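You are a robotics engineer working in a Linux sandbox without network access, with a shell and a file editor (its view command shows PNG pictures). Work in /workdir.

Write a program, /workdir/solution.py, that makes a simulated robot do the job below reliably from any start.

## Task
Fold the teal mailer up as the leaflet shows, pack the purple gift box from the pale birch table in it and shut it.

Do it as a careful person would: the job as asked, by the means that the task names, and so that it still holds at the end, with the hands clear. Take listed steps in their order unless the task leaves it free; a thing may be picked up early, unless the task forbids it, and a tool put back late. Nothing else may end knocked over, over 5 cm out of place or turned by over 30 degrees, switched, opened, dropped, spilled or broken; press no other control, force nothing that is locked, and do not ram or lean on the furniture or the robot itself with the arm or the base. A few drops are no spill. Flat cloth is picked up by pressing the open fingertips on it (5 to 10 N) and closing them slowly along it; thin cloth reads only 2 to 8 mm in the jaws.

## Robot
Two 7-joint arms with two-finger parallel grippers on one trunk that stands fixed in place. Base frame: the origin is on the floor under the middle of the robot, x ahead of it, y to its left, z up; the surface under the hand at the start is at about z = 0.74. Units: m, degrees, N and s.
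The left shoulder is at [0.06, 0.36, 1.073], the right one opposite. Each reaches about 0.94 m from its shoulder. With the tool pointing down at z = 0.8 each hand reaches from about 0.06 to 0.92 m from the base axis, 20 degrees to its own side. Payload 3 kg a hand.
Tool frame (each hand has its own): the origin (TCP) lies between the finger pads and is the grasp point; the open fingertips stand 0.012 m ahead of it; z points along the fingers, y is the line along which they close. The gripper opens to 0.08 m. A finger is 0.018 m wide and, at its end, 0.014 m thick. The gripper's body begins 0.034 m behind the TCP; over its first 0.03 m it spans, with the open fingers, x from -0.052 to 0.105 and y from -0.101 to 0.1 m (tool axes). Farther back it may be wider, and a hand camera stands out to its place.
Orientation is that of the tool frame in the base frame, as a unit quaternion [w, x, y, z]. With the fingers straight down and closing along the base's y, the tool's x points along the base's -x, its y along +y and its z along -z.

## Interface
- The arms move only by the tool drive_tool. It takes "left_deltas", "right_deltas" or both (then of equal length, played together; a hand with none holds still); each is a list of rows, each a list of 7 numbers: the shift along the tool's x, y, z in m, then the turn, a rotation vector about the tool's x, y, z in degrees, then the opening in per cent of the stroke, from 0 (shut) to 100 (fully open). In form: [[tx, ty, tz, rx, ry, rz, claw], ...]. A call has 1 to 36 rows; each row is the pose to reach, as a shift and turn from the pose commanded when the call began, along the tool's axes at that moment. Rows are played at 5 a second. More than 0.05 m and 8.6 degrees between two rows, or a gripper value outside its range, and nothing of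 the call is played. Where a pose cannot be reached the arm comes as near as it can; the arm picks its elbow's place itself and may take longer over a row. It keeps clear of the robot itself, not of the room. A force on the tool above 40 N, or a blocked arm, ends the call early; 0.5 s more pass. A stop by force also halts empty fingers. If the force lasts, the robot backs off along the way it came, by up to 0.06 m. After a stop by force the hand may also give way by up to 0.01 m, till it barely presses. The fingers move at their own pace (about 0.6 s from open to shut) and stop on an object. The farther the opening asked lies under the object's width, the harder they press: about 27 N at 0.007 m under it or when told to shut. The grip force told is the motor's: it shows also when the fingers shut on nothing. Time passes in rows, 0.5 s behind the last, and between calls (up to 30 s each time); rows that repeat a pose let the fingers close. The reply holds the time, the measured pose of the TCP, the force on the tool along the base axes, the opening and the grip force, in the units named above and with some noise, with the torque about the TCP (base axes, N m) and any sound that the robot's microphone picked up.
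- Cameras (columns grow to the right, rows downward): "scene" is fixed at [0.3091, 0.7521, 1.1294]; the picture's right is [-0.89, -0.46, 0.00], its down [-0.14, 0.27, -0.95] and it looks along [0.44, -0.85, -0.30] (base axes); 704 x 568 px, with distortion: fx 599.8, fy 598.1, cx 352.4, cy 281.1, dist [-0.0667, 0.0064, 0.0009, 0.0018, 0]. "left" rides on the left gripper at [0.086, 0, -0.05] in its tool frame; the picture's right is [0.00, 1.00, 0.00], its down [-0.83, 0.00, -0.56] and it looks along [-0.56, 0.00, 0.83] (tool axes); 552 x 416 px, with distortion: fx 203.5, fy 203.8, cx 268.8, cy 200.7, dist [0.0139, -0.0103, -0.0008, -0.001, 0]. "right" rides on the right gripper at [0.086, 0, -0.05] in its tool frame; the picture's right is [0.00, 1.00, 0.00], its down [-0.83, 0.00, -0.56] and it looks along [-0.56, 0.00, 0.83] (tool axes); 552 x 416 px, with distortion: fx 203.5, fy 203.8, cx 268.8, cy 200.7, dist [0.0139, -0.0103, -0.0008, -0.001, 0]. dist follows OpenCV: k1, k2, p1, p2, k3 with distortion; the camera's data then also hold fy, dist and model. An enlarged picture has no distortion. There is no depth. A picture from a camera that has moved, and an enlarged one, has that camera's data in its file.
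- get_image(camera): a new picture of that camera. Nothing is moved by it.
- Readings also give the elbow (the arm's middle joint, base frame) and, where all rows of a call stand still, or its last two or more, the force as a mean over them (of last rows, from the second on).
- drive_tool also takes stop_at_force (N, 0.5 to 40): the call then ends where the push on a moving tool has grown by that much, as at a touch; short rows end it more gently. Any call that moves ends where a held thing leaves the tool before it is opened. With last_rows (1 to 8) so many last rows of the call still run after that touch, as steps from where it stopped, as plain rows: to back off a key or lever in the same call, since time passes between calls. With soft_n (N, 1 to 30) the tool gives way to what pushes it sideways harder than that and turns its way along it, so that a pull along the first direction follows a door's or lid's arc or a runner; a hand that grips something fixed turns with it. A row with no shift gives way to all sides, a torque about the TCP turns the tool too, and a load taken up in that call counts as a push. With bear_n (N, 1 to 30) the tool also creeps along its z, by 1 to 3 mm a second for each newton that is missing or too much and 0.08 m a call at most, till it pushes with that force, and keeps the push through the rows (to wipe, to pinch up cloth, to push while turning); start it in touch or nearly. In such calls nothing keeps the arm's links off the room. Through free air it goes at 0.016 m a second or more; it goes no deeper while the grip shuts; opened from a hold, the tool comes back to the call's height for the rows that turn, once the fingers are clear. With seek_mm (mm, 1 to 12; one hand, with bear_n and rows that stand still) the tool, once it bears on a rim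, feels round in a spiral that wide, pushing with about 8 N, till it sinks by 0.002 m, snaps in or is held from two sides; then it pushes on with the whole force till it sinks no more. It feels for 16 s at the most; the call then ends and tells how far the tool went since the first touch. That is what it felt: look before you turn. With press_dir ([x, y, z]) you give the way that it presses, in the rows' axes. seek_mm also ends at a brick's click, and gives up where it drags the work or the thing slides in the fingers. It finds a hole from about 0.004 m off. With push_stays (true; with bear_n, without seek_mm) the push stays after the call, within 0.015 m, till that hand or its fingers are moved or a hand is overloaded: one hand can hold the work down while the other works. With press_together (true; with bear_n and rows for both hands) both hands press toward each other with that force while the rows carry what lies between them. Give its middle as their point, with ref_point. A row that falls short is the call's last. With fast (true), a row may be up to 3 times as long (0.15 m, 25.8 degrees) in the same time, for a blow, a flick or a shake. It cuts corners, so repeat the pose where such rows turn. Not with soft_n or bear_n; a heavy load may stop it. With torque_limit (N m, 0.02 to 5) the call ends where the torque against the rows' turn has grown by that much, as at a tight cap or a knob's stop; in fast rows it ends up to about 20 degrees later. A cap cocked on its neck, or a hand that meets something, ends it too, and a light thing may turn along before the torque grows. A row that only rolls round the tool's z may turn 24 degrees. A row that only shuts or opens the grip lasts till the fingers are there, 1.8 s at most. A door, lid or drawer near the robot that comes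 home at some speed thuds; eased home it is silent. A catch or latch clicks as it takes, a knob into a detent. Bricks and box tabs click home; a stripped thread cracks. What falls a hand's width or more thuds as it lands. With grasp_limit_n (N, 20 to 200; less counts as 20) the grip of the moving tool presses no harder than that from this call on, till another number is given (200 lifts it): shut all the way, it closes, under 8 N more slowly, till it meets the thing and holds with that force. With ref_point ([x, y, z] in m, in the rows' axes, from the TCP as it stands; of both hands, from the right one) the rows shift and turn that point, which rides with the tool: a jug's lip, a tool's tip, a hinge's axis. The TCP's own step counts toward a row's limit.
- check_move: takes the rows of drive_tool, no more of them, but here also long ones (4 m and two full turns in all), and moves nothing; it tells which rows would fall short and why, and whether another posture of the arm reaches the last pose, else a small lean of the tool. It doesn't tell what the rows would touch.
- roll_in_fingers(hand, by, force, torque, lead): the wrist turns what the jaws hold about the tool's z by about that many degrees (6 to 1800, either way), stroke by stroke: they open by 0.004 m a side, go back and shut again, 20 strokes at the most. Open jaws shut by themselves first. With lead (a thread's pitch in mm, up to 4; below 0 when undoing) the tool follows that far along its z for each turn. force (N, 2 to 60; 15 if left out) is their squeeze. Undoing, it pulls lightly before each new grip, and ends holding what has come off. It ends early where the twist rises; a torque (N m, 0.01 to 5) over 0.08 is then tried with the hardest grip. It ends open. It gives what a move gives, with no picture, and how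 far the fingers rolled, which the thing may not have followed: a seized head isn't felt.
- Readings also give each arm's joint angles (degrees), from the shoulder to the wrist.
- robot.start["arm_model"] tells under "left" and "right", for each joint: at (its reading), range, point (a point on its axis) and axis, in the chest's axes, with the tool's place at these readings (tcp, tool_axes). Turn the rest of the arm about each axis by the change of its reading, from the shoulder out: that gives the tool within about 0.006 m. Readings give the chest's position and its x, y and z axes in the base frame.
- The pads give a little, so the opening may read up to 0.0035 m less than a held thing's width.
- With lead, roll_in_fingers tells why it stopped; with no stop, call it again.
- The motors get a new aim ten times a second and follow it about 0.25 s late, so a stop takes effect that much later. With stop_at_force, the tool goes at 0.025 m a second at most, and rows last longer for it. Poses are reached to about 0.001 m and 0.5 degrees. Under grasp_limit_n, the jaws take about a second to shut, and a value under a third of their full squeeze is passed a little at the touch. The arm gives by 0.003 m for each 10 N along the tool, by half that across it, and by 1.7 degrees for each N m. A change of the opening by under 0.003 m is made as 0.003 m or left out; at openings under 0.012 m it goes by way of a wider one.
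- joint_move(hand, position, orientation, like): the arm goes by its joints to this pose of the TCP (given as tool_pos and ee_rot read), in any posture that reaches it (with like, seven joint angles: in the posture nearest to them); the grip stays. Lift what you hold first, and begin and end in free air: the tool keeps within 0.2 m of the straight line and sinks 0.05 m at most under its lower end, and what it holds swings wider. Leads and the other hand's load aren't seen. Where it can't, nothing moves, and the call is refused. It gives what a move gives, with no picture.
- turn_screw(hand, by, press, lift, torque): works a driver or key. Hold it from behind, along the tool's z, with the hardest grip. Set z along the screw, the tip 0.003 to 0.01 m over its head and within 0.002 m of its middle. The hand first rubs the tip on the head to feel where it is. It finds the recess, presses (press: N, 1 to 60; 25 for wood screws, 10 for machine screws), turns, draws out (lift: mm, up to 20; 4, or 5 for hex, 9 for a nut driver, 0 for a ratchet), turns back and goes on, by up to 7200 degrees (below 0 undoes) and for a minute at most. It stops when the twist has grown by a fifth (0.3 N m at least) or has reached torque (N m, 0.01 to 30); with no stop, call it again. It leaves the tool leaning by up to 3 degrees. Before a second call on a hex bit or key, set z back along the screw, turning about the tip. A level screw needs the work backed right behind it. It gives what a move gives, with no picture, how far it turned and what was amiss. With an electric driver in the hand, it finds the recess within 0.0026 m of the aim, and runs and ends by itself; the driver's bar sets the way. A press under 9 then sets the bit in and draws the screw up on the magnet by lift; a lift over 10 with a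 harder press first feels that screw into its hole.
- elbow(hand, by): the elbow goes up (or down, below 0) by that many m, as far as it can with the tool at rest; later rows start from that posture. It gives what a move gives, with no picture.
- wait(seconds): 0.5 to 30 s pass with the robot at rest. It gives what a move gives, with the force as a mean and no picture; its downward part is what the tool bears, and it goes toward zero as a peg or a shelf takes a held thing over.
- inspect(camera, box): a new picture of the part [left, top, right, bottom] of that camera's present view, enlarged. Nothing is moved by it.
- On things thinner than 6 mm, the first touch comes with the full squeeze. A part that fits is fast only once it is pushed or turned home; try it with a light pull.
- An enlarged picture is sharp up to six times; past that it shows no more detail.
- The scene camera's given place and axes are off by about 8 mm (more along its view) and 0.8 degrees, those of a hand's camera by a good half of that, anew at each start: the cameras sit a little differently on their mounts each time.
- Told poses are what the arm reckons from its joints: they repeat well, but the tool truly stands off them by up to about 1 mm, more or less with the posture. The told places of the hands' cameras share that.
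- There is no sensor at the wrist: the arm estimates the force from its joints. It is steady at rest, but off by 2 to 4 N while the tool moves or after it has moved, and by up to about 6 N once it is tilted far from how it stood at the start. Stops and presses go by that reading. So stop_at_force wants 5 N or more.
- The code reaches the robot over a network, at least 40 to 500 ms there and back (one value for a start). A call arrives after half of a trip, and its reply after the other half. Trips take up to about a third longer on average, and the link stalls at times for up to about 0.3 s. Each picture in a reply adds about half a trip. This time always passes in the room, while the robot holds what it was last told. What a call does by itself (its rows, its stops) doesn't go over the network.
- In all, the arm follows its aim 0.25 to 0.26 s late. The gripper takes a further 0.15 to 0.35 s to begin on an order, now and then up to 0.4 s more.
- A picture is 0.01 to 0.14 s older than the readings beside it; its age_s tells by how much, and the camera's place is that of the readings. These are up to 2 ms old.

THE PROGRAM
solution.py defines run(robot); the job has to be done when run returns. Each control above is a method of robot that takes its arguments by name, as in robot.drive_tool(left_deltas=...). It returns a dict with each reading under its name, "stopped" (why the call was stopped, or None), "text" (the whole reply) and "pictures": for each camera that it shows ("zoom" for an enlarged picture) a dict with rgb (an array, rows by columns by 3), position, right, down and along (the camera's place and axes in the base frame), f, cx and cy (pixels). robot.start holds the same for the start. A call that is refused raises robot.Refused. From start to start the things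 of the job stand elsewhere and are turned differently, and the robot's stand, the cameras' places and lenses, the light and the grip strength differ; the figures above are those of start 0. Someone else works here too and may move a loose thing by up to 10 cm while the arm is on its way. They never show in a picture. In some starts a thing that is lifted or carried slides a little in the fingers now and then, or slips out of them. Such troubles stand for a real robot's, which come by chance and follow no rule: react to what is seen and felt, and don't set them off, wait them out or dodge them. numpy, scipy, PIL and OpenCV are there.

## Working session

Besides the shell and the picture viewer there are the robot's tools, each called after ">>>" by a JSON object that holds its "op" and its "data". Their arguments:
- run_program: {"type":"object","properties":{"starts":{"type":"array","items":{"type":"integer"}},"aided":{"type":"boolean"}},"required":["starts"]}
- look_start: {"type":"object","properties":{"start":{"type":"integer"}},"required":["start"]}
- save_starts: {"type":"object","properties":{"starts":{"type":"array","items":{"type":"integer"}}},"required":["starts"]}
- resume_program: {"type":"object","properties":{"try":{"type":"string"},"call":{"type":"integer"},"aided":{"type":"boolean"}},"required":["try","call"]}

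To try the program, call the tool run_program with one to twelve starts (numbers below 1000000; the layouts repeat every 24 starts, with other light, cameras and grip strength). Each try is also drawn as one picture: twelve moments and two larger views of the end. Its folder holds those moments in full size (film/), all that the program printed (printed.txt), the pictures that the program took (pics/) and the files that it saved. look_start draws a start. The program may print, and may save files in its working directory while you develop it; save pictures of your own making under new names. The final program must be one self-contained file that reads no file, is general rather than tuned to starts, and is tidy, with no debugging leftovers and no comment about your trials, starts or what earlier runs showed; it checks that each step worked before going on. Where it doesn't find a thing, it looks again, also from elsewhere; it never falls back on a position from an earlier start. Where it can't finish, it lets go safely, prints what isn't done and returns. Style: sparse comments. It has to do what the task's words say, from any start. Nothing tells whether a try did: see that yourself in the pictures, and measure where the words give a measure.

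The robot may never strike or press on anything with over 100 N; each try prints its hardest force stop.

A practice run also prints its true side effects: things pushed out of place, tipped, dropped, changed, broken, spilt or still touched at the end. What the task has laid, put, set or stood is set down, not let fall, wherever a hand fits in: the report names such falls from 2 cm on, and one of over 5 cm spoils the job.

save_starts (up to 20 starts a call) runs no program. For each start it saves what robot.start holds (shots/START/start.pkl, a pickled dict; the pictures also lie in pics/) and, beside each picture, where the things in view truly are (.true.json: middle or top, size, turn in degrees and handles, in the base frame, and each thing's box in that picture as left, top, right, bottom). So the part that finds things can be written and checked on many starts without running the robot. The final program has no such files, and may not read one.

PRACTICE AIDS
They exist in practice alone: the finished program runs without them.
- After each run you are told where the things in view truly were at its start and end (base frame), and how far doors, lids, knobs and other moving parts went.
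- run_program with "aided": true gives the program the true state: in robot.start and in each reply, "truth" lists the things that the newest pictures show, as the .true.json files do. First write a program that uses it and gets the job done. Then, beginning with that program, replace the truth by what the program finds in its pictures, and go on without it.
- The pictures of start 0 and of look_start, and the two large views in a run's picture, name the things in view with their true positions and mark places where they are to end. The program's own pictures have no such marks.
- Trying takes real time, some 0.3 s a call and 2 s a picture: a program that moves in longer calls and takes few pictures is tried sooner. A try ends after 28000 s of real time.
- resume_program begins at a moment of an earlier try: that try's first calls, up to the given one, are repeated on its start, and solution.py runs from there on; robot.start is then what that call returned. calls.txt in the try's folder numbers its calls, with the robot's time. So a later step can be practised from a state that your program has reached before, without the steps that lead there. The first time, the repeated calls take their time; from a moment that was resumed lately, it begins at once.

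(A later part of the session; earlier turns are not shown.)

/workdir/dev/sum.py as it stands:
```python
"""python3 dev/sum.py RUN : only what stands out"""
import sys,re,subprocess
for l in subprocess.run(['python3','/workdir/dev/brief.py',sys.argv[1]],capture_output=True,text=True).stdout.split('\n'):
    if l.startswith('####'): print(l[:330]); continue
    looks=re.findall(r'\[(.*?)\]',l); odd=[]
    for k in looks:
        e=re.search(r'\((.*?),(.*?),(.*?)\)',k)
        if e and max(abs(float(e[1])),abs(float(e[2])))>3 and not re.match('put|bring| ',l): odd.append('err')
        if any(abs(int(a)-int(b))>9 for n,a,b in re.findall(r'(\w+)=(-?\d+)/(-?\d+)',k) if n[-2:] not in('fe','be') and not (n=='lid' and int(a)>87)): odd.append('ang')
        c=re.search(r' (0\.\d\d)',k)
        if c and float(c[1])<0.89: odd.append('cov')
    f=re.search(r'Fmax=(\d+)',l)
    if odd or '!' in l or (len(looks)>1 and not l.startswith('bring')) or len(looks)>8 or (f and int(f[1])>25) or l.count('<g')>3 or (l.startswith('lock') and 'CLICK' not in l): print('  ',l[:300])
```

>>> {"op": "run_program", "data": {"starts": [19,20,21,22,23,8,11], "aided": true}}

```text
start 19: the program ran to its end; ended at 754 s after 305 calls; force stops 1, the hardest at 40 N; side effects: none; picture: runs/076_start19/film.png
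truly, at the start (base frame, m): teal mailer middle [0.615, 0.209, 0.741], turned -94.0 degrees; gift box middle [0.604, -0.027, 0.75], turned 128.0 degrees; teal mailer inside top [0.619, 0.209, 0.742], turned -94.0 degrees; gift box middle [0.69, -0.18, 0.75], turned 3.0 degrees; teal mailer left front ear middle [0.552, 0.319, 0.741], turned to -0.0 degrees (shut 90.0, open 0.0); teal mailer right inner wall middle [0.603, 0.053, 0.741], turned to 0.0 degrees (shut 90.0, open 0.0); teal mailer right wall top middle [0.605, 0.077, 0.741], turned to 0.0 degrees (shut 90.0, open 0.0); teal mailer left inner wall middle [0.627, 0.364, 0.741], turned to 0.0 degrees (shut 90.0, open 0.0); teal mailer left wall top middle [0.625, 0.341, 0.741], turned to 0.0 degrees (shut 90.0, open 0.0); teal mailer left outer wall middle [0.623, 0.316, 0.741], turned to -0.0 degrees (shut 90.0, open 0.0); teal mailer front wall middle [0.543, 0.214, 0.741], turned to 0.0 degrees (shut 90.0, open 0.0); teal mailer right outer wall middle [0.607, 0.101, 0.741], turned to -0.0 degrees (shut 90.0, open 0.0); teal mailer right front ear middle [0.536, 0.109, 0.741], turned to -0.0 degrees (shut 90.0, open 0.0); teal mailer right back ear middle [0.678, 0.099, 0.741], turned to 0.0 degrees (shut 90.0, open 0.0); teal mailer left back ear middle [0.694, 0.308, 0.741], turned to 0.0 degrees (shut 90.0, open 0.0); gift box middle [0.69, 0.5, 0.75], turned 5.0 degrees
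truly, at the end (base frame, m): teal mailer middle [0.583, -0.015, 0.741], turned -85.0 degrees; gift box middle [0.583, -0.017, 0.752], turned 95.0 degrees; teal mailer inside top [0.587, -0.015, 0.742], turned -85.0 degrees; teal mailer right wall top middle [0.59, -0.098, 0.785], turned to 88.2 degrees (shut 90.0, open 0.0); teal mailer left wall top middle [0.575, 0.069, 0.785], turned to 89.4 degrees (shut 90.0, open 0.0); teal mailer right outer wall middle [0.59, -0.101, 0.763], turned to 89.4 degrees (shut 90.0, open 0.0); teal mailer right lid wing middle [0.588, -0.091, 0.767], turned to 93.9 degrees (shut 90.0, open 0.0); teal mailer right inner wall middle [0.59, -0.095, 0.764], turned to 90.8 degrees (shut 90.0, open 0.0); teal mailer left outer wall middle [0.575, 0.071, 0.763], turned to 89.4 degrees (shut 90.0, open 0.0); teal mailer left inner wall middle [0.576, 0.066, 0.764], turned to 89.6 degrees (shut 90.0, open 0.0); teal mailer left lid wing middle [0.575, 0.059, 0.768], turned to 103.4 degrees (shut 90.0, open 0.0); gift box middle [0.69, -0.18, 0.75], turned 3.0 degrees; teal mailer lid middle [0.583, -0.015, 0.783], turned to 91.5 degrees (shut 90.0, open 0.0); teal mailer front wall middle [0.532, -0.019, 0.763], turned to 89.4 degrees (shut 90.0, open 0.0); teal mailer tuck flap middle [0.534, -0.019, 0.762], turned to 87.9 degrees (shut 90.0, open 0.0); teal mailer back wall middle [0.633, -0.01, 0.763], turned to 90.9 degrees (shut 90.0, open 0.0)
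truly, parts that move: teal mailer left front ear turns from 90 (shut) to 0 (open) degrees: -0 at the start, -8.4 to 143.4 on the way, 89.4 at the end; teal mailer right inner wall turns from 90 (shut) to 0 (open) degrees: 0 at the start, 0 to 105 on the way, 90.8 at the end; teal mailer right wall top turns from 90 (shut) to 0 (open) degrees: 0 at the start, -0.2 to 95.6 on the way, 88.2 at the end; teal mailer left inner wall turns from 90 (shut) to 0 (open) degrees: 0 at the start, 0 to 100.8 on the way, 89.6 at the end; teal mailer left wall top turns from 90 (shut) to 0 (open) degrees: 0 at the start, -0.2 to 97.5 on the way, 89.4 at the end; teal mailer left outer wall turns from 90 (shut) to 0 (open) degrees: -0 at the start, -0 to 90.5 on the way, 89.4 at the end; teal mailer front wall turns from 90 (shut) to 0 (open) degrees: 0 at the start, 0 to 141.5 on the way, 89.4 at the end; teal mailer right outer wall turns from 90 (shut) to 0 (open) degrees: -0 at the start, -0 to 90.6 on the way, 89.4 at the end
Done 305 754.1

start 20: the program ran to its end; ended at 785 s after 302 calls; force stops 0; side effects: none; picture: runs/076_start20/film.png
truly, at the start (base frame, m): teal mailer middle [0.676, 0.162, 0.741], turned -62.0 degrees; gift box middle [0.573, -0.083, 0.75], turned -140.0 degrees; teal mailer inside top [0.679, 0.164, 0.742], turned -62.0 degrees; teal mailer left inner wall middle [0.602, 0.299, 0.741], turned to 0.0 degrees (shut 90.0, open 0.0); teal mailer left wall top middle [0.613, 0.278, 0.741], turned to 0.0 degrees (shut 90.0, open 0.0); teal mailer left outer wall middle [0.625, 0.257, 0.741], turned to -0.0 degrees (shut 90.0, open 0.0); teal mailer left back ear middle [0.689, 0.288, 0.741], turned to 0.0 degrees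 (shut 90.0, open 0.0); teal mailer left front ear middle [0.563, 0.221, 0.741], turned to -0.0 degrees (shut 90.0, open 0.0); gift box middle [0.69, 0.45, 0.75], turned 5.0 degrees; gift box middle [0.69, -0.23, 0.75], turned 3.0 degrees; teal mailer left lid wing middle [0.762, 0.313, 0.741], turned to 0.0 degrees (shut 90.0, open 0.0); teal mailer back wall middle [0.74, 0.196, 0.741], turned to -0.0 degrees (shut 90.0, open 0.0); teal mailer front wall middle [0.612, 0.127, 0.741], turned to 0.0 degrees (shut 90.0, open 0.0); teal mailer right front ear middle [0.662, 0.035, 0.741], turned to -0.0 degrees (shut 90.0, open 0.0); teal mailer lid middle [0.803, 0.23, 0.741], turned to -0.0 degrees (shut 90.0, open 0.0); teal mailer right inner wall middle [0.749, 0.024, 0.741], turned to 0.0 degrees (shut 90.0, open 0.0)
truly, at the end (base frame, m): teal mailer middle [0.581, -0.013, 0.741], turned -86.0 degrees; gift box middle [0.581, -0.015, 0.752], turned -86.0 degrees; teal mailer inside top [0.584, -0.013, 0.742], turned -86.0 degrees; teal mailer right wall top middle [0.587, -0.097, 0.785], turned to 87.7 degrees (shut 90.0, open 0.0); teal mailer left wall top middle [0.574, 0.07, 0.785], turned to 89.8 degrees (shut 90.0, open 0.0); teal mailer right outer wall middle [0.587, -0.099, 0.763], turned to 89.4 degrees (shut 90.0, open 0.0); teal mailer right lid wing middle [0.585, -0.089, 0.767], turned to 94.0 degrees (shut 90.0, open 0.0); teal mailer right inner wall middle [0.587, -0.094, 0.764], turned to 91.4 degrees (shut 90.0, open 0.0); teal mailer left outer wall middle [0.574, 0.073, 0.763], turned to 89.4 degrees (shut 90.0, open 0.0); teal mailer left inner wall middle [0.574, 0.068, 0.764], turned to 89.2 degrees (shut 90.0, open 0.0); teal mailer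 left lid wing middle [0.573, 0.06, 0.768], turned to 103.4 degrees (shut 90.0, open 0.0); gift box middle [0.69, -0.23, 0.75], turned 3.0 degrees; teal mailer lid middle [0.581, -0.013, 0.783], turned to 91.5 degrees (shut 90.0, open 0.0); teal mailer front wall middle [0.529, -0.017, 0.763], turned to 89.4 degrees (shut 90.0, open 0.0); teal mailer tuck flap middle [0.532, -0.017, 0.762], turned to 87.9 degrees (shut 90.0, open 0.0); teal mailer back wall middle [0.631, -0.009, 0.763], turned to 90.9 degrees (shut 90.0, open 0.0)
truly, parts that move: teal mailer left inner wall turns from 90 (shut) to 0 (open) degrees: 0 at the start, 0 to 105.7 on the way, 89.2 at the end; teal mailer left wall top turns from 90 (shut) to 0 (open) degrees: 0 at the start, -0.2 to 98.8 on the way, 89.8 at the end; teal mailer left outer wall turns from 90 (shut) to 0 (open) degrees: -0 at the start, -0 to 90.5 on the way, 89.4 at the end; teal mailer left back ear turns from 90 (shut) to 0 (open) degrees: 0 at the start, 0 to 144.4 on the way, 89.4 at the end; teal mailer left front ear turns from 90 (shut) to 0 (open) degrees: -0 at the start, -11.7 to 142.6 on the way, 89.4 at the end; teal mailer left lid wing turns from 90 (shut) to 0 (open) degrees: 0 at the start, -11.4 to 172 on the way, 103.4 at the end; teal mailer back wall turns from 90 (shut) to 0 (open) degrees: -0 at the start, -0 to 135.6 on the way, 90.9 at the end; teal mailer front wall turns from 90 (shut) to 0 (open) degrees: 0 at the start, -0.1 to 143.1 on the way, 89.4 at the end
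Done 302 785.3

start 21: the program ran to its end; ended at 744 s after 302 calls; force stops 0; side effects: none; picture: runs/076_start21/film.png
truly, at the start (base frame, m): teal mailer middle [0.624, 0.11, 0.741], turned 129.0 degrees; gift box middle [0.685, -0.158, 0.75], turned -94.0 degrees; teal mailer inside top [0.621, 0.107, 0.742], turned 129.0 degrees; teal mailer left lid wing middle [0.568, -0.056, 0.741], turned to 0.0 degrees (shut 90.0, open 0.0); teal mailer tuck flap middle [0.458, -0.025, 0.741], turned to -0.0 degrees (shut 90.0, open 0.0); teal mailer lid middle [0.511, 0.018, 0.741], turned to -0.0 degrees (shut 90.0, open 0.0); teal mailer right inner wall middle [0.526, 0.231, 0.741], turned to 0.0 degrees (shut 90.0, open 0.0); teal mailer left back ear middle [0.635, -0.017, 0.741], turned to 0.0 degrees (shut 90.0, open 0.0); teal mailer right wall top middle [0.541, 0.212, 0.741], turned to 0.0 degrees (shut 90.0, open 0.0); teal mailer right outer wall middle [0.556, 0.193, 0.741], turned to -0.0 degrees (shut 90.0, open 0.0); teal mailer right back ear middle [0.502, 0.146, 0.741], turned to 0.0 degrees (shut 90.0, open 0.0); teal mailer back wall middle [0.567, 0.064, 0.741], turned to -0.0 degrees (shut 90.0, open 0.0); teal mailer right front ear middle [0.613, 0.236, 0.741], turned to -0.0 degrees (shut 90.0, open 0.0); teal mailer right lid wing middle [0.451, 0.089, 0.741], turned to 0.0 degrees (shut 90.0, open 0.0); gift box middle [0.69, -0.28, 0.75], turned 3.0 degrees; teal mailer left outer wall middle [0.692, 0.026, 0.741], turned to -0.0 degrees (shut 90.0, open 0.0)
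truly, at the end (base frame, m): teal mailer middle [0.58, -0.01, 0.741], turned -85.0 degrees; gift box middle [0.582, -0.009, 0.752], turned -85.0 degrees; teal mailer inside top [0.584, -0.009, 0.742], turned -85.0 degrees; teal mailer right wall top middle [0.588, -0.093, 0.785], turned to 88.0 degrees (shut 90.0, open 0.0); teal mailer left wall top middle [0.573, 0.074, 0.785], turned to 93.2 degrees (shut 90.0, open 0.0); teal mailer right outer wall middle [0.588, -0.095, 0.763], turned to 89.4 degrees (shut 90.0, open 0.0); teal mailer right lid wing middle [0.586, -0.086, 0.767], turned to 93.8 degrees (shut 90.0, open 0.0); teal mailer right inner wall middle [0.587, -0.09, 0.764], turned to 91.1 degrees (shut 90.0, open 0.0); teal mailer left outer wall middle [0.573, 0.076, 0.763], turned to 89.4 degrees (shut 90.0, open 0.0); teal mailer left inner wall middle [0.573, 0.071, 0.763], turned to 85.8 degrees (shut 90.0, open 0.0); teal mailer left lid wing middle [0.573, 0.064, 0.768], turned to 103.4 degrees (shut 90.0, open 0.0); gift box middle [0.69, -0.28, 0.75], turned 3.0 degrees; teal mailer lid middle [0.581, -0.01, 0.783], turned to 91.5 degrees (shut 90.0, open 0.0); teal mailer front wall middle [0.529, -0.014, 0.763], turned to 89.4 degrees (shut 90.0, open 0.0); teal mailer tuck flap middle [0.531, -0.014, 0.762], turned to 87.9 degrees (shut 90.0, open 0.0); gift box middle [0.69, 0.4, 0.75], turned 5.0 degrees
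truly, parts that move: teal mailer left lid wing turns from 90 (shut) to 0 (open) degrees: 0 at the start, -11.4 to 172 on the way, 103.4 at the end; teal mailer tuck flap turns from 90 (shut) to 0 (open) degrees: -0 at the start, -0 to 126.8 on the way, 87.9 at the end; teal mailer lid turns from 90 (shut) to 0 (open) degrees: -0 at the start, -66.1 to 91.5 on the way, 91.5 at the end; teal mailer right inner wall turns from 90 (shut) to 0 (open) degrees: 0 at the start, 0 to 107.4 on the way, 91.1 at the end; teal mailer left back ear turns from 90 (shut) to 0 (open) degrees: 0 at the start, 0 to 144.7 on the way, 89.4 at the end; teal mailer right wall top turns from 90 (shut) to 0 (open) degrees: 0 at the start, -0.2 to 88.1 on the way, 88 at the end; teal mailer right outer wall turns from 90 (shut) to 0 (open) degrees: -0 at the start, -0 to 90.9 on the way, 89.4 at the end; teal mailer right back ear turns from 90 (shut) to 0 (open) degrees: 0 at the start, 0 to 143.4 on the way, 89.4 at the end
Done 302 743.9

start 22: the program ran to its end; ended at 806 s after 324 calls; force stops 0; side effects: po purple on the floor; po purple was dropped, not set down; gift box was let fall 76 cm into its place; picture: runs/076_start22/film.png
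truly, at the start (base frame, m): teal mailer middle [0.719, 0.241, 0.741], turned -174.0 degrees; gift box middle [0.712, -0.061, 0.75], turned 170.0 degrees; teal mailer inside top [0.72, 0.237, 0.742], turned -174.0 degrees; gift box middle [0.79, -0.18, 0.75], turned 3.0 degrees; teal mailer right front ear middle [0.607, 0.301, 0.741], turned to -0.0 degrees (shut 90.0, open 0.0); teal mailer tuck flap middle [0.742, 0.028, 0.741], turned to -0.0 degrees (shut 90.0, open 0.0); teal mailer front wall middle [0.712, 0.313, 0.741], turned to 0.0 degrees (shut 90.0, open 0.0); teal mailer right outer wall middle [0.612, 0.229, 0.741], turned to -0.0 degrees (shut 90.0, open 0.0); teal mailer right wall top middle [0.588, 0.227, 0.741], turned to -0.0 degrees (shut 90.0, open 0.0); teal mailer right inner wall middle [0.564, 0.224, 0.741], turned to -0.0 degrees (shut 90.0, open 0.0); teal mailer right lid wing middle [0.642, 0.084, 0.741], turned to 0.0 degrees (shut 90.0, open 0.0); teal mailer lid middle [0.735, 0.097, 0.741], turned to -0.0 degrees (shut 90.0, open 0.0); teal mailer right back ear middle [0.622, 0.159, 0.741], turned to 0.0 degrees (shut 90.0, open 0.0); teal mailer left front ear middle [0.816, 0.323, 0.741], turned to -0.0 degrees (shut 90.0, open 0.0); teal mailer back wall middle [0.727, 0.168, 0.741], turned to -0.0 degrees (shut 90.0, open 0.0); gift box middle [0.79, 0.5, 0.75], turned 5.0 degrees
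truly, at the end (base frame, m): teal mailer middle [0.649, 0.008, 0.741], turned -66.0 degrees; gift box middle [0.53, 0.025, 0.01], turned -100.0 degrees; teal mailer inside top [0.653, 0.01, 0.742], turned -66.0 degrees; teal mailer right lid wing middle [0.719, -0.044, 0.839], turned to 94.7 degrees (shut 90.0, open 0.0); teal mailer right wall top middle [0.683, -0.068, 0.785], turned to 87.8 degrees (shut 90.0, open 0.0); teal mailer left lid wing middle [0.659, 0.093, 0.839], turned to 103.3 degrees (shut 90.0, open 0.0); teal mailer right front ear middle [0.656, -0.08, 0.761], turned to 89.4 degrees (shut 90.0, open 0.0); gift box middle [0.79, 0.5, 0.75], turned 5.0 degrees; gift box middle [0.79, -0.18, 0.75], turned 3.0 degrees; teal mailer right outer wall middle [0.684, -0.07, 0.763], turned to 89.4 degrees (shut 90.0, open 0.0); teal mailer right inner wall middle [0.682, -0.066, 0.764], turned to 91.2 degrees (shut 90.0, open 0.0); teal mailer tuck flap middle [0.693, 0.028, 0.892], turned to 72.6 degrees (shut 90.0, open 0.0); teal mailer left wall top middle [0.615, 0.085, 0.785], turned to 88.7 degrees (shut 90.0, open 0.0); teal mailer front wall middle [0.603, -0.012, 0.763], turned to 90.6 degrees (shut 90.0, open 0.0); teal mailer left outer wall middle [0.614, 0.087, 0.763], turned to 89.4 degrees (shut 90.0, open 0.0); teal mailer lid middle [0.702, 0.032, 0.834], turned to -9.1 degrees (shut 90.0, open 0.0)
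truly, parts that move: teal mailer right front ear turns from 90 (shut) to 0 (open) degrees: -0 at the start, -8.9 to 141.2 on the way, 89.4 at the end; teal mailer tuck flap turns from 90 (shut) to 0 (open) degrees: -0 at the start, -0 to 125.7 on the way, 72.6 at the end; teal mailer front wall turns from 90 (shut) to 0 (open) degrees: 0 at the start, 0 to 141.7 on the way, 90.6 at the end; teal mailer right outer wall turns from 90 (shut) to 0 (open) degrees: -0 at the start, -0.1 to 90.6 on the way, 89.4 at the end; teal mailer right wall top turns from 90 (shut) to 0 (open) degrees: -0 at the start, -0.2 to 97.8 on the way, 87.8 at the end; teal mailer right inner wall turns from 90 (shut) to 0 (open) degrees: -0 at the start, -0 to 101.2 on the way, 91.2 at the end; teal mailer right lid wing turns from 90 (shut) to 0 (open) degrees: 0 at the start, -0.3 to 172 on the way, 94.7 at the end; teal mailer lid turns from 90 (shut) to 0 (open) degrees: -0 at the start, -46.8 to 0.8 on the way, -9.1 at the end
Setback while trying to pack the gift box: stopped in row 5 (right hand): the held thing left the tool; the commanded pose is now the measured one
Not finished: the gift box was not found. 324

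start 23: the program ran to its end; ended at 697 s after 285 calls; force stops 0; side effects: none; picture: runs/076_start23/film.png
truly, at the start (base frame, m): teal mailer middle [0.681, 0.177, 0.741], turned 11.0 degrees; gift box middle [0.609, -0.098, 0.75], turned 49.0 degrees; teal mailer inside top [0.68, 0.181, 0.742], turned 11.0 degrees; gift box middle [0.69, -0.23, 0.75], turned 3.0 degrees; teal mailer left lid wing middle [0.56, 0.303, 0.741], turned to 0.0 degrees (shut 90.0, open 0.0); teal mailer left back ear middle [0.564, 0.226, 0.741], turned to 0.0 degrees (shut 90.0, open 0.0); teal mailer left front ear middle [0.592, 0.086, 0.741], turned to -0.0 degrees (shut 90.0, open 0.0); teal mailer left inner wall middle [0.528, 0.146, 0.741], turned to 0.0 degrees (shut 90.0, open 0.0); teal mailer tuck flap middle [0.639, 0.386, 0.741], turned to -0.0 degrees (shut 90.0, open 0.0); teal mailer left wall top middle [0.551, 0.151, 0.741], turned to 0.0 degrees (shut 90.0, open 0.0); teal mailer lid middle [0.652, 0.319, 0.741], turned to -0.0 degrees (shut 90.0, open 0.0); teal mailer left outer wall middle [0.575, 0.155, 0.741], turned to -0.0 degrees (shut 90.0, open 0.0); teal mailer back wall middle [0.666, 0.248, 0.741], turned to -0.0 degrees (shut 90.0, open 0.0); teal mailer front wall middle [0.695, 0.105, 0.741], turned to 0.0 degrees (shut 90.0, open 0.0); gift box middle [0.69, 0.45, 0.75], turned 5.0 degrees; teal mailer right lid wing middle [0.743, 0.34, 0.741], turned to 0.0 degrees (shut 90.0, open 0.0)
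truly, at the end (base frame, m): teal mailer middle [0.579, -0.014, 0.741], turned -87.0 degrees; gift box middle [0.58, -0.016, 0.752], turned 93.0 degrees; teal mailer inside top [0.583, -0.014, 0.742], turned -87.0 degrees; teal mailer right wall top middle [0.584, -0.098, 0.785], turned to 88.4 degrees (shut 90.0, open 0.0); teal mailer left wall top middle [0.575, 0.069, 0.785], turned to 88.8 degrees (shut 90.0, open 0.0); teal mailer right outer wall middle [0.584, -0.1, 0.763], turned to 89.4 degrees (shut 90.0, open 0.0); teal mailer right lid wing middle [0.582, -0.091, 0.767], turned to 93.5 degrees (shut 90.0, open 0.0); teal mailer right inner wall middle [0.584, -0.095, 0.764], turned to 90.6 degrees (shut 90.0, open 0.0); teal mailer left outer wall middle [0.574, 0.072, 0.763], turned to 89.4 degrees (shut 90.0, open 0.0); teal mailer left inner wall middle [0.575, 0.067, 0.764], turned to 90.3 degrees (shut 90.0, open 0.0); gift box middle [0.69, -0.23, 0.75], turned 3.0 degrees; teal mailer left lid wing middle [0.574, 0.059, 0.768], turned to 103.4 degrees (shut 90.0, open 0.0); teal mailer lid middle [0.58, -0.014, 0.783], turned to 91.5 degrees (shut 90.0, open 0.0); teal mailer front wall middle [0.528, -0.017, 0.763], turned to 89.4 degrees (shut 90.0, open 0.0); teal mailer tuck flap middle [0.53, -0.017, 0.762], turned to 87.9 degrees (shut 90.0, open 0.0); teal mailer back wall middle [0.63, -0.011, 0.763], turned to 90.9 degrees (shut 90.0, open 0.0)
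truly, parts that move: teal mailer left lid wing turns from 90 (shut) to 0 (open) degrees: 0 at the start, -11.2 to 172 on the way, 103.4 at the end; teal mailer left back ear turns from 90 (shut) to 0 (open) degrees: 0 at the start, 0 to 142.7 on the way, 89.4 at the end; teal mailer left front ear turns from 90 (shut) to 0 (open) degrees: -0 at the start, -6.7 to 144.6 on the way, 89.4 at the end; teal mailer left inner wall turns from 90 (shut) to 0 (open) degrees: 0 at the start, 0 to 104.6 on the way, 90.3 at the end; teal mailer tuck flap turns from 90 (shut) to 0 (open) degrees: -0 at the start, -0 to 126.4 on the way, 87.9 at the end; teal mailer left wall top turns from 90 (shut) to 0 (open) degrees: 0 at the start, -0.2 to 99.2 on the way, 88.8 at the end; teal mailer lid turns from 90 (shut) to 0 (open) degrees: -0 at the start, -64 to 91.5 on the way, 91.5 at the end; teal mailer left outer wall turns from 90 (shut) to 0 (open) degrees: -0 at the start, -0.1 to 90.5 on the way, 89.4 at the end
Done 285 697.0

start 8: the program ran to its end; ended at 799 s after 299 calls; force stops 1, the hardest at 40 N; side effects: none; picture: runs/076_start8/film.png
truly, at the start (base frame, m): teal mailer middle [0.774, 0.164, 0.741], turned 63.0 degrees; gift box middle [0.809, -0.132, 0.75], turned -174.0 degrees; teal mailer inside top [0.77, 0.166, 0.742], turned 63.0 degrees; teal mailer tuck flap middle [0.583, 0.261, 0.741], turned to -0.0 degrees (shut 90.0, open 0.0); teal mailer lid middle [0.645, 0.229, 0.741], turned to -0.0 degrees (shut 90.0, open 0.0); teal mailer right lid wing middle [0.685, 0.314, 0.741], turned to 0.0 degrees (shut 90.0, open 0.0); gift box middle [0.84, -0.23, 0.75], turned 3.0 degrees; teal mailer left lid wing middle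 [0.6, 0.147, 0.741], turned to 0.0 degrees (shut 90.0, open 0.0); teal mailer back wall middle [0.709, 0.197, 0.741], turned to -0.0 degrees (shut 90.0, open 0.0); teal mailer right back ear middle [0.758, 0.29, 0.741], turned to 0.0 degrees (shut 90.0, open 0.0); teal mailer left back ear middle [0.662, 0.102, 0.741], turned to 0.0 degrees (shut 90.0, open 0.0); teal mailer left inner wall middle [0.703, 0.025, 0.741], turned to 0.0 degrees (shut 90.0, open 0.0); teal mailer left wall top middle [0.714, 0.046, 0.741], turned to 0.0 degrees (shut 90.0, open 0.0)
truly, at the end (base frame, m): teal mailer middle [0.67, -0.009, 0.741], turned -86.0 degrees; gift box middle [0.669, -0.01, 0.752], turned -86.0 degrees; teal mailer inside top [0.674, -0.009, 0.742], turned -86.0 degrees; teal mailer right wall top middle [0.675, -0.093, 0.785], turned to 88.4 degrees (shut 90.0, open 0.0); teal mailer left wall top middle [0.664, 0.074, 0.785], turned to 90.2 degrees (shut 90.0, open 0.0); teal mailer right outer wall middle [0.675, -0.095, 0.763], turned to 89.4 degrees (shut 90.0, open 0.0); teal mailer right lid wing middle [0.673, -0.086, 0.767], turned to 94.3 degrees (shut 90.0, open 0.0); teal mailer right inner wall middle [0.675, -0.09, 0.764], turned to 90.6 degrees (shut 90.0, open 0.0); teal mailer left outer wall middle [0.664, 0.076, 0.763], turned to 89.4 degrees (shut 90.0, open 0.0); teal mailer left inner wall middle [0.664, 0.071, 0.764], turned to 88.9 degrees (shut 90.0, open 0.0); teal mailer left lid wing middle [0.663, 0.064, 0.768], turned to 103.2 degrees (shut 90.0, open 0.0); gift box middle [0.84, -0.23, 0.75], turned 3.0 degrees; teal mailer lid middle [0.67, -0.009, 0.783], turned to 91.3 degrees (shut 90.0, open 0.0); teal mailer front wall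 middle [0.619, -0.013, 0.763], turned to 89.4 degrees (shut 90.0, open 0.0); teal mailer tuck flap middle [0.621, -0.013, 0.762], turned to 88.1 degrees (shut 90.0, open 0.0); teal mailer back wall middle [0.72, -0.006, 0.763], turned to 91.0 degrees (shut 90.0, open 0.0)
truly, parts that move: teal mailer tuck flap turns from 90 (shut) to 0 (open) degrees: -0 at the start, -0 to 129 on the way, 88.1 at the end; teal mailer lid turns from 90 (shut) to 0 (open) degrees: -0 at the start, -64.4 to 91.3 on the way, 91.3 at the end; teal mailer right lid wing turns from 90 (shut) to 0 (open) degrees: 0 at the start, -0.1 to 172 on the way, 94.3 at the end; teal mailer left lid wing turns from 90 (shut) to 0 (open) degrees: 0 at the start, -8.6 to 172 on the way, 103.2 at the end; teal mailer back wall turns from 90 (shut) to 0 (open) degrees: -0 at the start, -0 to 135 on the way, 91 at the end; teal mailer right back ear turns from 90 (shut) to 0 (open) degrees: 0 at the start, 0 to 144.1 on the way, 89.4 at the end; teal mailer left back ear turns from 90 (shut) to 0 (open) degrees: 0 at the start, 0 to 140.7 on the way, 89.4 at the end; teal mailer left inner wall turns from 90 (shut) to 0 (open) degrees: 0 at the start, 0 to 108.1 on the way, 88.9 at the end
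Done 299 799.2

start 11: the program ran to its end; ended at 825 s after 319 calls; force stops 0; side effects: none; picture: runs/076_start11/film.png
truly, at the start (base frame, m): teal mailer middle [0.676, -0.016, 0.741], turned 173.0 degrees; gift box middle [0.64, -0.297, 0.75], turned 82.0 degrees; teal mailer inside top [0.675, -0.02, 0.742], turned 173.0 degrees; teal mailer right lid wing middle [0.564, -0.15, 0.741], turned to 0.0 degrees (shut 90.0, open 0.0); teal mailer tuck flap middle [0.648, -0.228, 0.741], turned to -0.0 degrees (shut 90.0, open 0.0); teal mailer right back ear middle [0.562, -0.073, 0.741], turned to 0.0 degrees (shut 90.0, open 0.0); teal mailer lid middle [0.657, -0.16, 0.741], turned to -0.0 degrees (shut 90.0, open 0.0); teal mailer right front ear middle [0.581, 0.068, 0.741], turned to -0.0 degrees (shut 90.0, open 0.0); gift box middle [0.74, -0.33, 0.75], turned 3.0 degrees; teal mailer back wall middle [0.666, -0.088, 0.741], turned to -0.0 degrees (shut 90.0, open 0.0); teal mailer right inner wall middle [0.521, 0.004, 0.741], turned to -0.0 degrees (shut 90.0, open 0.0); teal mailer front wall middle [0.685, 0.056, 0.741], turned to 0.0 degrees (shut 90.0, open 0.0); teal mailer right wall top middle [0.545, 0.001, 0.741], turned to -0.0 degrees (shut 90.0, open 0.0); teal mailer right outer wall middle [0.569, -0.002, 0.741], turned to -0.0 degrees (shut 90.0, open 0.0); gift box middle [0.74, 0.35, 0.75], turned 5.0 degrees; teal mailer left lid wing middle [0.749, -0.174, 0.741], turned to 0.0 degrees (shut 90.0, open 0.0)
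truly, at the end (base frame, m): teal mailer middle [0.582, -0.012, 0.741], turned -85.0 degrees; gift box middle [0.582, -0.014, 0.752], turned 95.0 degrees; teal mailer inside top [0.586, -0.012, 0.742], turned -85.0 degrees; teal mailer right wall top middle [0.589, -0.096, 0.785], turned to 87.9 degrees (shut 90.0, open 0.0); teal mailer left wall top middle [0.574, 0.071, 0.785], turned to 89.3 degrees (shut 90.0, open 0.0); teal mailer right outer wall middle [0.59, -0.098, 0.763], turned to 89.4 degrees (shut 90.0, open 0.0); teal mailer right lid wing middle [0.587, -0.088, 0.767], turned to 93.6 degrees (shut 90.0, open 0.0); teal mailer right inner wall middle [0.589, -0.093, 0.764], turned to 91.2 degrees (shut 90.0, open 0.0); teal mailer left outer wall middle [0.574, 0.074, 0.763], turned to 89.4 degrees (shut 90.0, open 0.0); teal mailer left inner wall middle [0.574, 0.068, 0.764], turned to 89.8 degrees (shut 90.0, open 0.0); teal mailer left lid wing middle [0.573, 0.061, 0.768], turned to 103.4 degrees (shut 90.0, open 0.0); gift box middle [0.74, -0.33, 0.75], turned 3.0 degrees; gift box middle [0.74, 0.35, 0.75], turned 5.0 degrees; teal mailer lid middle [0.582, -0.012, 0.783], turned to 91.1 degrees (shut 90.0, open 0.0); teal mailer front wall middle [0.531, -0.017, 0.763], turned to 89.3 degrees (shut 90.0, open 0.0); teal mailer tuck flap middle [0.533, -0.017, 0.762], turned to 88.3 degrees (shut 90.0, open 0.0)
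truly, parts that move: teal mailer right lid wing turns from 90 (shut) to 0 (open) degrees: 0 at the start, -0.2 to 172 on the way, 93.6 at the end; teal mailer tuck flap turns from 90 (shut) to 0 (open) degrees: -0 at the start, -0 to 127 on the way, 88.3 at the end; teal mailer right back ear turns from 90 (shut) to 0 (open) degrees: 0 at the start, 0 to 143.3 on the way, 89.4 at the end; teal mailer lid turns from 90 (shut) to 0 (open) degrees: -0 at the start, -64.6 to 91.2 on the way, 91.1 at the end; teal mailer right front ear turns from 90 (shut) to 0 (open) degrees: -0 at the start, -10.2 to 143.2 on the way, 89.4 at the end; teal mailer back wall turns from 90 (shut) to 0 (open) degrees: -0 at the start, -0 to 136.1 on the way, 91.2 at the end; teal mailer right inner wall turns from 90 (shut) to 0 (open) degrees: -0 at the start, -0 to 107.6 on the way, 91.2 at the end; teal mailer front wall turns from 90 (shut) to 0 (open) degrees: 0 at the start, 0 to 142.4 on the way, 89.3 at the end
Done 319 824.6
```

```bash
cd /workdir && python3 dev/sum.py 076; sed -n '/== pack/,$p' runs/076_start22/log.txt | cut -c1-330 | head -40; ls runs/076_start22/film
```

```text
#### 076_start11 Done 319 824.6
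#### 076_start19 Done 305 754.1
   lock the right side @156: !passed its limit#165 CLICK#168 [20 0.96 (-0.3,-0.3,-0.3) fro=88/89 bac=87/89 lid=-27/-30 rfe=89/89 rbe=89/89 ro=89/89 rt=88/89 ri=91/89]
#### 076_start20 Done 302 785.3
   lock the right side @149: CLICK#164 [19 0.96 (0.6,-0.9,0.5) fro=90/89 bac=88/89 lid=-25/-27 rfe=89/89 rbe=89/89 ro=89/90 rt=88/89 ri=91/89] Fmax=29
#### 076_start21 Done 302 743.9
#### 076_start22 Setback while trying to pack the gift box: stopped in row 5 (right hand): the held thing left the tool; the commanded pose is now the measured one | Not finished: the gift box was not found. 324
   pack the gift box @275: <g30 -0,1,0> !thud#285 [31 0.94 (2.2,0.2,-0.1) tuc=73/67] <g32 False/True> <g33 False/True> <g34 False/True> <g35 False/True> <g36 False/True> <g37 False/True> <g38 False/True> <g39 False/True> <g40 False/True> Fmax=19
#### 076_start23 Done 285 697.0
#### 076_start8 Done 299 799.2
   lock the right side @151: !passed its limit#165 CLICK#167 [19 0.96 (-0.2,0.9,-0.3) fro=88/89 bac=87/89 lid=-25/-28 rfe=89/89 rbe=89/89 ro=89/89 rt=89/89 ri=90/89]
== pack the gift box (call 275, t=732.8) STATE {'front': 89.0, 'back': 89.0, 'lid': -5.94916, 'tuck': 72.444, 'left front ear': 89.0, 'left back ear': 89.0, 'left wing': 102.62455, 'left outer': 88.33997, 'left top': 89.0, 'left inner': 89.0, 'right front ear': 89.0, 'right back ear': 89.0, 'right wing': 94.88624, 'right outer':
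#276 t=737.6 drive n=14 l p=[0.6024 0.081  0.8002] F=[-2.2, -0.9, 1.4] w=0.0 g=29.4 q=[-45  74  60 118 -91  18   3] 
#277 t=739.6 drive n=6 l p=[0.6028 0.0806 0.797 ] F=[-1.9, -2.3, 17.9] w=0.0 g=29.5 q=[-44  74  59 117 -91  18   2] 
#278 t=743.2 drive n=14 r p=[ 0.6485 -0.3713  0.8051] F=[1.7, -1.4, -0.3] w=0.07 g=0.1 q=[-65  70  70 112 -77  65 -49] 
   gift obs30 [  0.6507  -0.366  270.1031] true {'x': 0.651, 'y': -0.367, 'yaw': -90.0, 'lift': -0.0004999999999999449}
#280 t=746.2 drive n=5 r p=[ 0.6503 -0.3662  0.7647] F=[1.1, -0.5, 0.3] w=0.07 g=0.0 q=[-62  73  66 110 -80  62 -48] 
#281 t=749.2 drive n=6 r p=[ 0.65   -0.3659  0.7647] F=[-1.5, -1.3, 2.8] w=0.0499 g=17.5 q=[-62  73  66 110 -80  62 -48] 
#282 t=752.6 drive n=13 r p=[ 0.5472 -0.1808  0.7945] F=[-0.6, -0.1, -1.7] w=0.0495 g=18.5 q=[-52  69  72 126 -82  64 -28] 
#283 t=755.4 drive n=10 r p=[ 0.5404 -0.0204  0.8181] F=[-1.8, -1.6, -2.6] w=0.0495 g=18.6 q=[-30  72  74 112 -78  68 -18] 
#284 t=757.4 drive n=12 r p=[ 0.5701 -0.0186  0.8174] F=[-0.6, -2.0, -0.8] w=0.031 g=0.1 q=[-27  72  73 107 -76  69 -23] stopped in row 5 (right hand): the held thing left the tool; the commanded pose is now the measured one
#285 t=759.4 drive n=6 l p=[0.6032 0.0823 0.7968] F=[-0.7, -0.1, 19.4] w=0.0 g=28.9 q=[-44  74  59 117 -91  17   3] r p=[ 0.5698 -0.0185  0.8176] F=[-0.6, -2.0, -0.8] w=0.0428 g=0.1 q=[-27  72  73 107 -76  69 -23] heard: thud
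#286 t=761.1 drive n=5 r p=[ 0.5696 -0.0181  0.8681] F=[-0.7, -1.0, -1.6] w=0.0428 g=0.1 q=[-29  69  77 107 -73  73 -23] 
#287 t=762.9 drive n=5 l p=[0.5907 0.1105 0.8275] F=[-1.1, -0.8, 0.3] w=0.0 g=28.9 q=[-51  69  62 124 -86  18   0] 
#288 t=766.0 drive n=11 l p=[0.6204 0.2504 1.0396] F=[-1.5, -0.7, 1.0] w=0.0799 g=0.1 q=[-76  57  96 123 -54  58 -16] r p=[ 0.6208 -0.25    1.04  ] F=[-0.1, -1.0, -1.7] w=0.0799 g=0.0 q=[-73  69  99 122 -64  67 -12] 
#289 t=767.4 joint n=0 l p=[0.6205 0.2499 1.0399] F=[-1.6, -1.4, 1.2] w=0.0799 g=0.1 q=[-73  72 100 122 -66  69 -10] 
#290 t=768.5 joint n=0 r p=[ 0.6208 -0.2504  1.04  ] F=[-1.3, -0.5, -1.1] w=0.0799 g=0.0 q=[-73  72 100 122 -66  69 -11] 
   look obs31 0.94 true=(0.649,0.008,-66.0) err=(2.2,0.2,-0.1) lid=-9/-5 tuc=73/67 lfe=89/89 lbe=89/89 lw=103/103 lo=89/88 lt=89/89 li=90/89 rfe=89/89 rw=95/95 ro=89/90 rt=88/89 ri=91/89
   gift obs32 None true {'x': 0.53, 'y': 0.025, 'yaw': -100.0, 'lift': -0.7404999999999999}
#297 t=776.2 drive n=14 l p=[0.5976 0.0882 0.8007] F=[-2.3, -1.8, 1.4] w=0.0 g=28.7 q=[ -51   83   67  121 -119   33   36] 
#298 t=778.2 drive n=6 l p=[0.5977 0.0875 0.7967] F=[-0.2, -0.4, 18.3] w=0.0 g=29.3 q=[ -50   81   65  120 -119   30   38] 
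#299 t=781.8 drive n=14 l p=[0.5194 0.2998 1.0304] F=[0.1, -0.4, 0.1] w=0.0 g=29.5 q=[-88  55 107 134 -53  77  47] r p=[ 0.52   -0.2198  1.0294] F=[-0.2, -0.3, 0.4] w=0.0 g=29.6 q=[-76  52 105 131 -52  75  55] 
#300 t=782.8 joint n=0 l p=[0.5197 0.2999 1.0301] F=[-0.2, 0.0, 0.4] w=0.0 g=29.5 q=[-88  54 107 134 -52  76  46] 
#301 t=783.8 joint n=0 r p=[ 0.5199 -0.2203  1.0294] F=[-0.8, -0.3, 0.6] w=0.0 g=29.3 q=[-76  51 104 131 -51  74  54] 
   gift obs33 None true {'x': 0.53, 'y': 0.025, 'yaw': -100.0, 'lift': -0.7404999999999999}
#304 t=786.7 drive n=5 l p=[0.6006 0.3795 1.0299] F=[-0.7, -1.4, 0.6] w=0.0 g=29.5 q=[-83  53  97 119 -54  78  34] r p=[ 0.5999 -0.3003  1.0295] F=[-0.7, -2.1, -0.2] w=0.0 g=29.2 q=[-74  51  96 119 -53  76  42] 
   gift obs34 None true {'x': 0.53, 'y': 0.025, 'yaw': -100.0, 'lift': -0.7404999999999999}
#307 t=790.2 drive n=8 l p=[0.4398 0.2401 1.0297] F=[-0.1, -1.1, 0.9] w=0.0 g=28.8 q=[-92  55 117 145 -49  75  56] r p=[ 0.4398 -0.1598  1.0297] F=[-1.0, -0.4, -1.0] w=0.0 g=28.8 q=[-77  50 113 140 -48  72  64] 
   gift obs35 None true {'x': 0.53, 'y': 0.025, 'yaw': -100.0, 'lift': -0.7404999999999999}
#310 t=793.1 drive n=5 l p=[0.5207 0.3001 1.0298] F=[-1.3, -0.6, 0.6] w=0.0 g=29.3 q=[-89  52 107 134 -52  75  46] r p=[ 0.5204 -0.2204  1.0295] F=[-1.3, -2.1, 0.7] w=0.0 g=29.5 q=[-77  50 104 131 -50  74  53] 
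   gift obs36 None true {'x': 0.53, 'y': 0.025, 'yaw': -100.0, 'lift': -0.7404999999999999}
#313 t=796.0 drive n=5 l p=[0.6009 0.38   1.03  ] F=[-0.8, -0.5, 0.2] w=0.0 g=29.5 q=[-83  52  96 119 -54  77  34] r p=[ 0.6001 -0.3008  1.0297] F=[0.6, -1.1, -1.8] w=0.0 g=29.7 q=[-74  51  96 119 -53  76  42] 
   gift obs37 None true {'x': 0.53, 'y': 0.025, 'yaw': -100.0, 'lift': -0.7404999999999999}
#316 t=799.6 drive n=8 l p=[0.4395 0.2399 1.03  ] F=[0.0, -1.8, -0.3] w=0.0 g=29.3 q=[-92  54 117 145 -49  74  56] r p=[ 0.4399 -0.1601  1.0299] F=[-0.6, -1.2, -0.1] w=0.0 g=29.0 q=[-78  50 113 140 -47  72  64] 
   gift obs38 None true {'x': 0.53, 'y': 0.025, 'yaw': -100.0, 'lift': -0.7404999999999999}
#319 t=802.3 drive n=5 l p=[0.5198 0.2999 1.0298] F=[-1.5, -0.8, 1.0] w=0.0 g=28.7 q=[-89  52 107 134 -51  75  45] r p=[ 0.5204 -0.2202  1.0296] F=[-2.0, -0.9, 0.4] w=0.0 g=29.1 q=[-77  49 104 131 -50  73  53] 
   gift obs39 None true {'x': 0.53, 'y': 0.025, 'yaw': -100.0, 'lift': -0.7404999999999999}
#322 t=805.4 drive n=5 l p=[0.6004 0.3804 1.0299] F=[-1.3, -1.6, 0.9] w=0.0 g=29.3 q=[-83  52  96 119 -54  77  34] r p=[ 0.6    -0.3003  1.03  ] F=[-0.1, -1.2, -1.5] w=0.0 g=29.5 q=[-74  51  96 119 -52  76  42] 
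   gift obs40 None true {'x': 0.53, 'y': 0.025, 'yaw': -100.0, 'lift': -0.7404999999999999}
00_0s.png
01_29s.png
02_68s.png
03_94s.png
04_135s.png
05_172s.png
06_249s.png
07_317s.png
08_437s.png
09_555s.png
10_726s.png
11_806s.png
```

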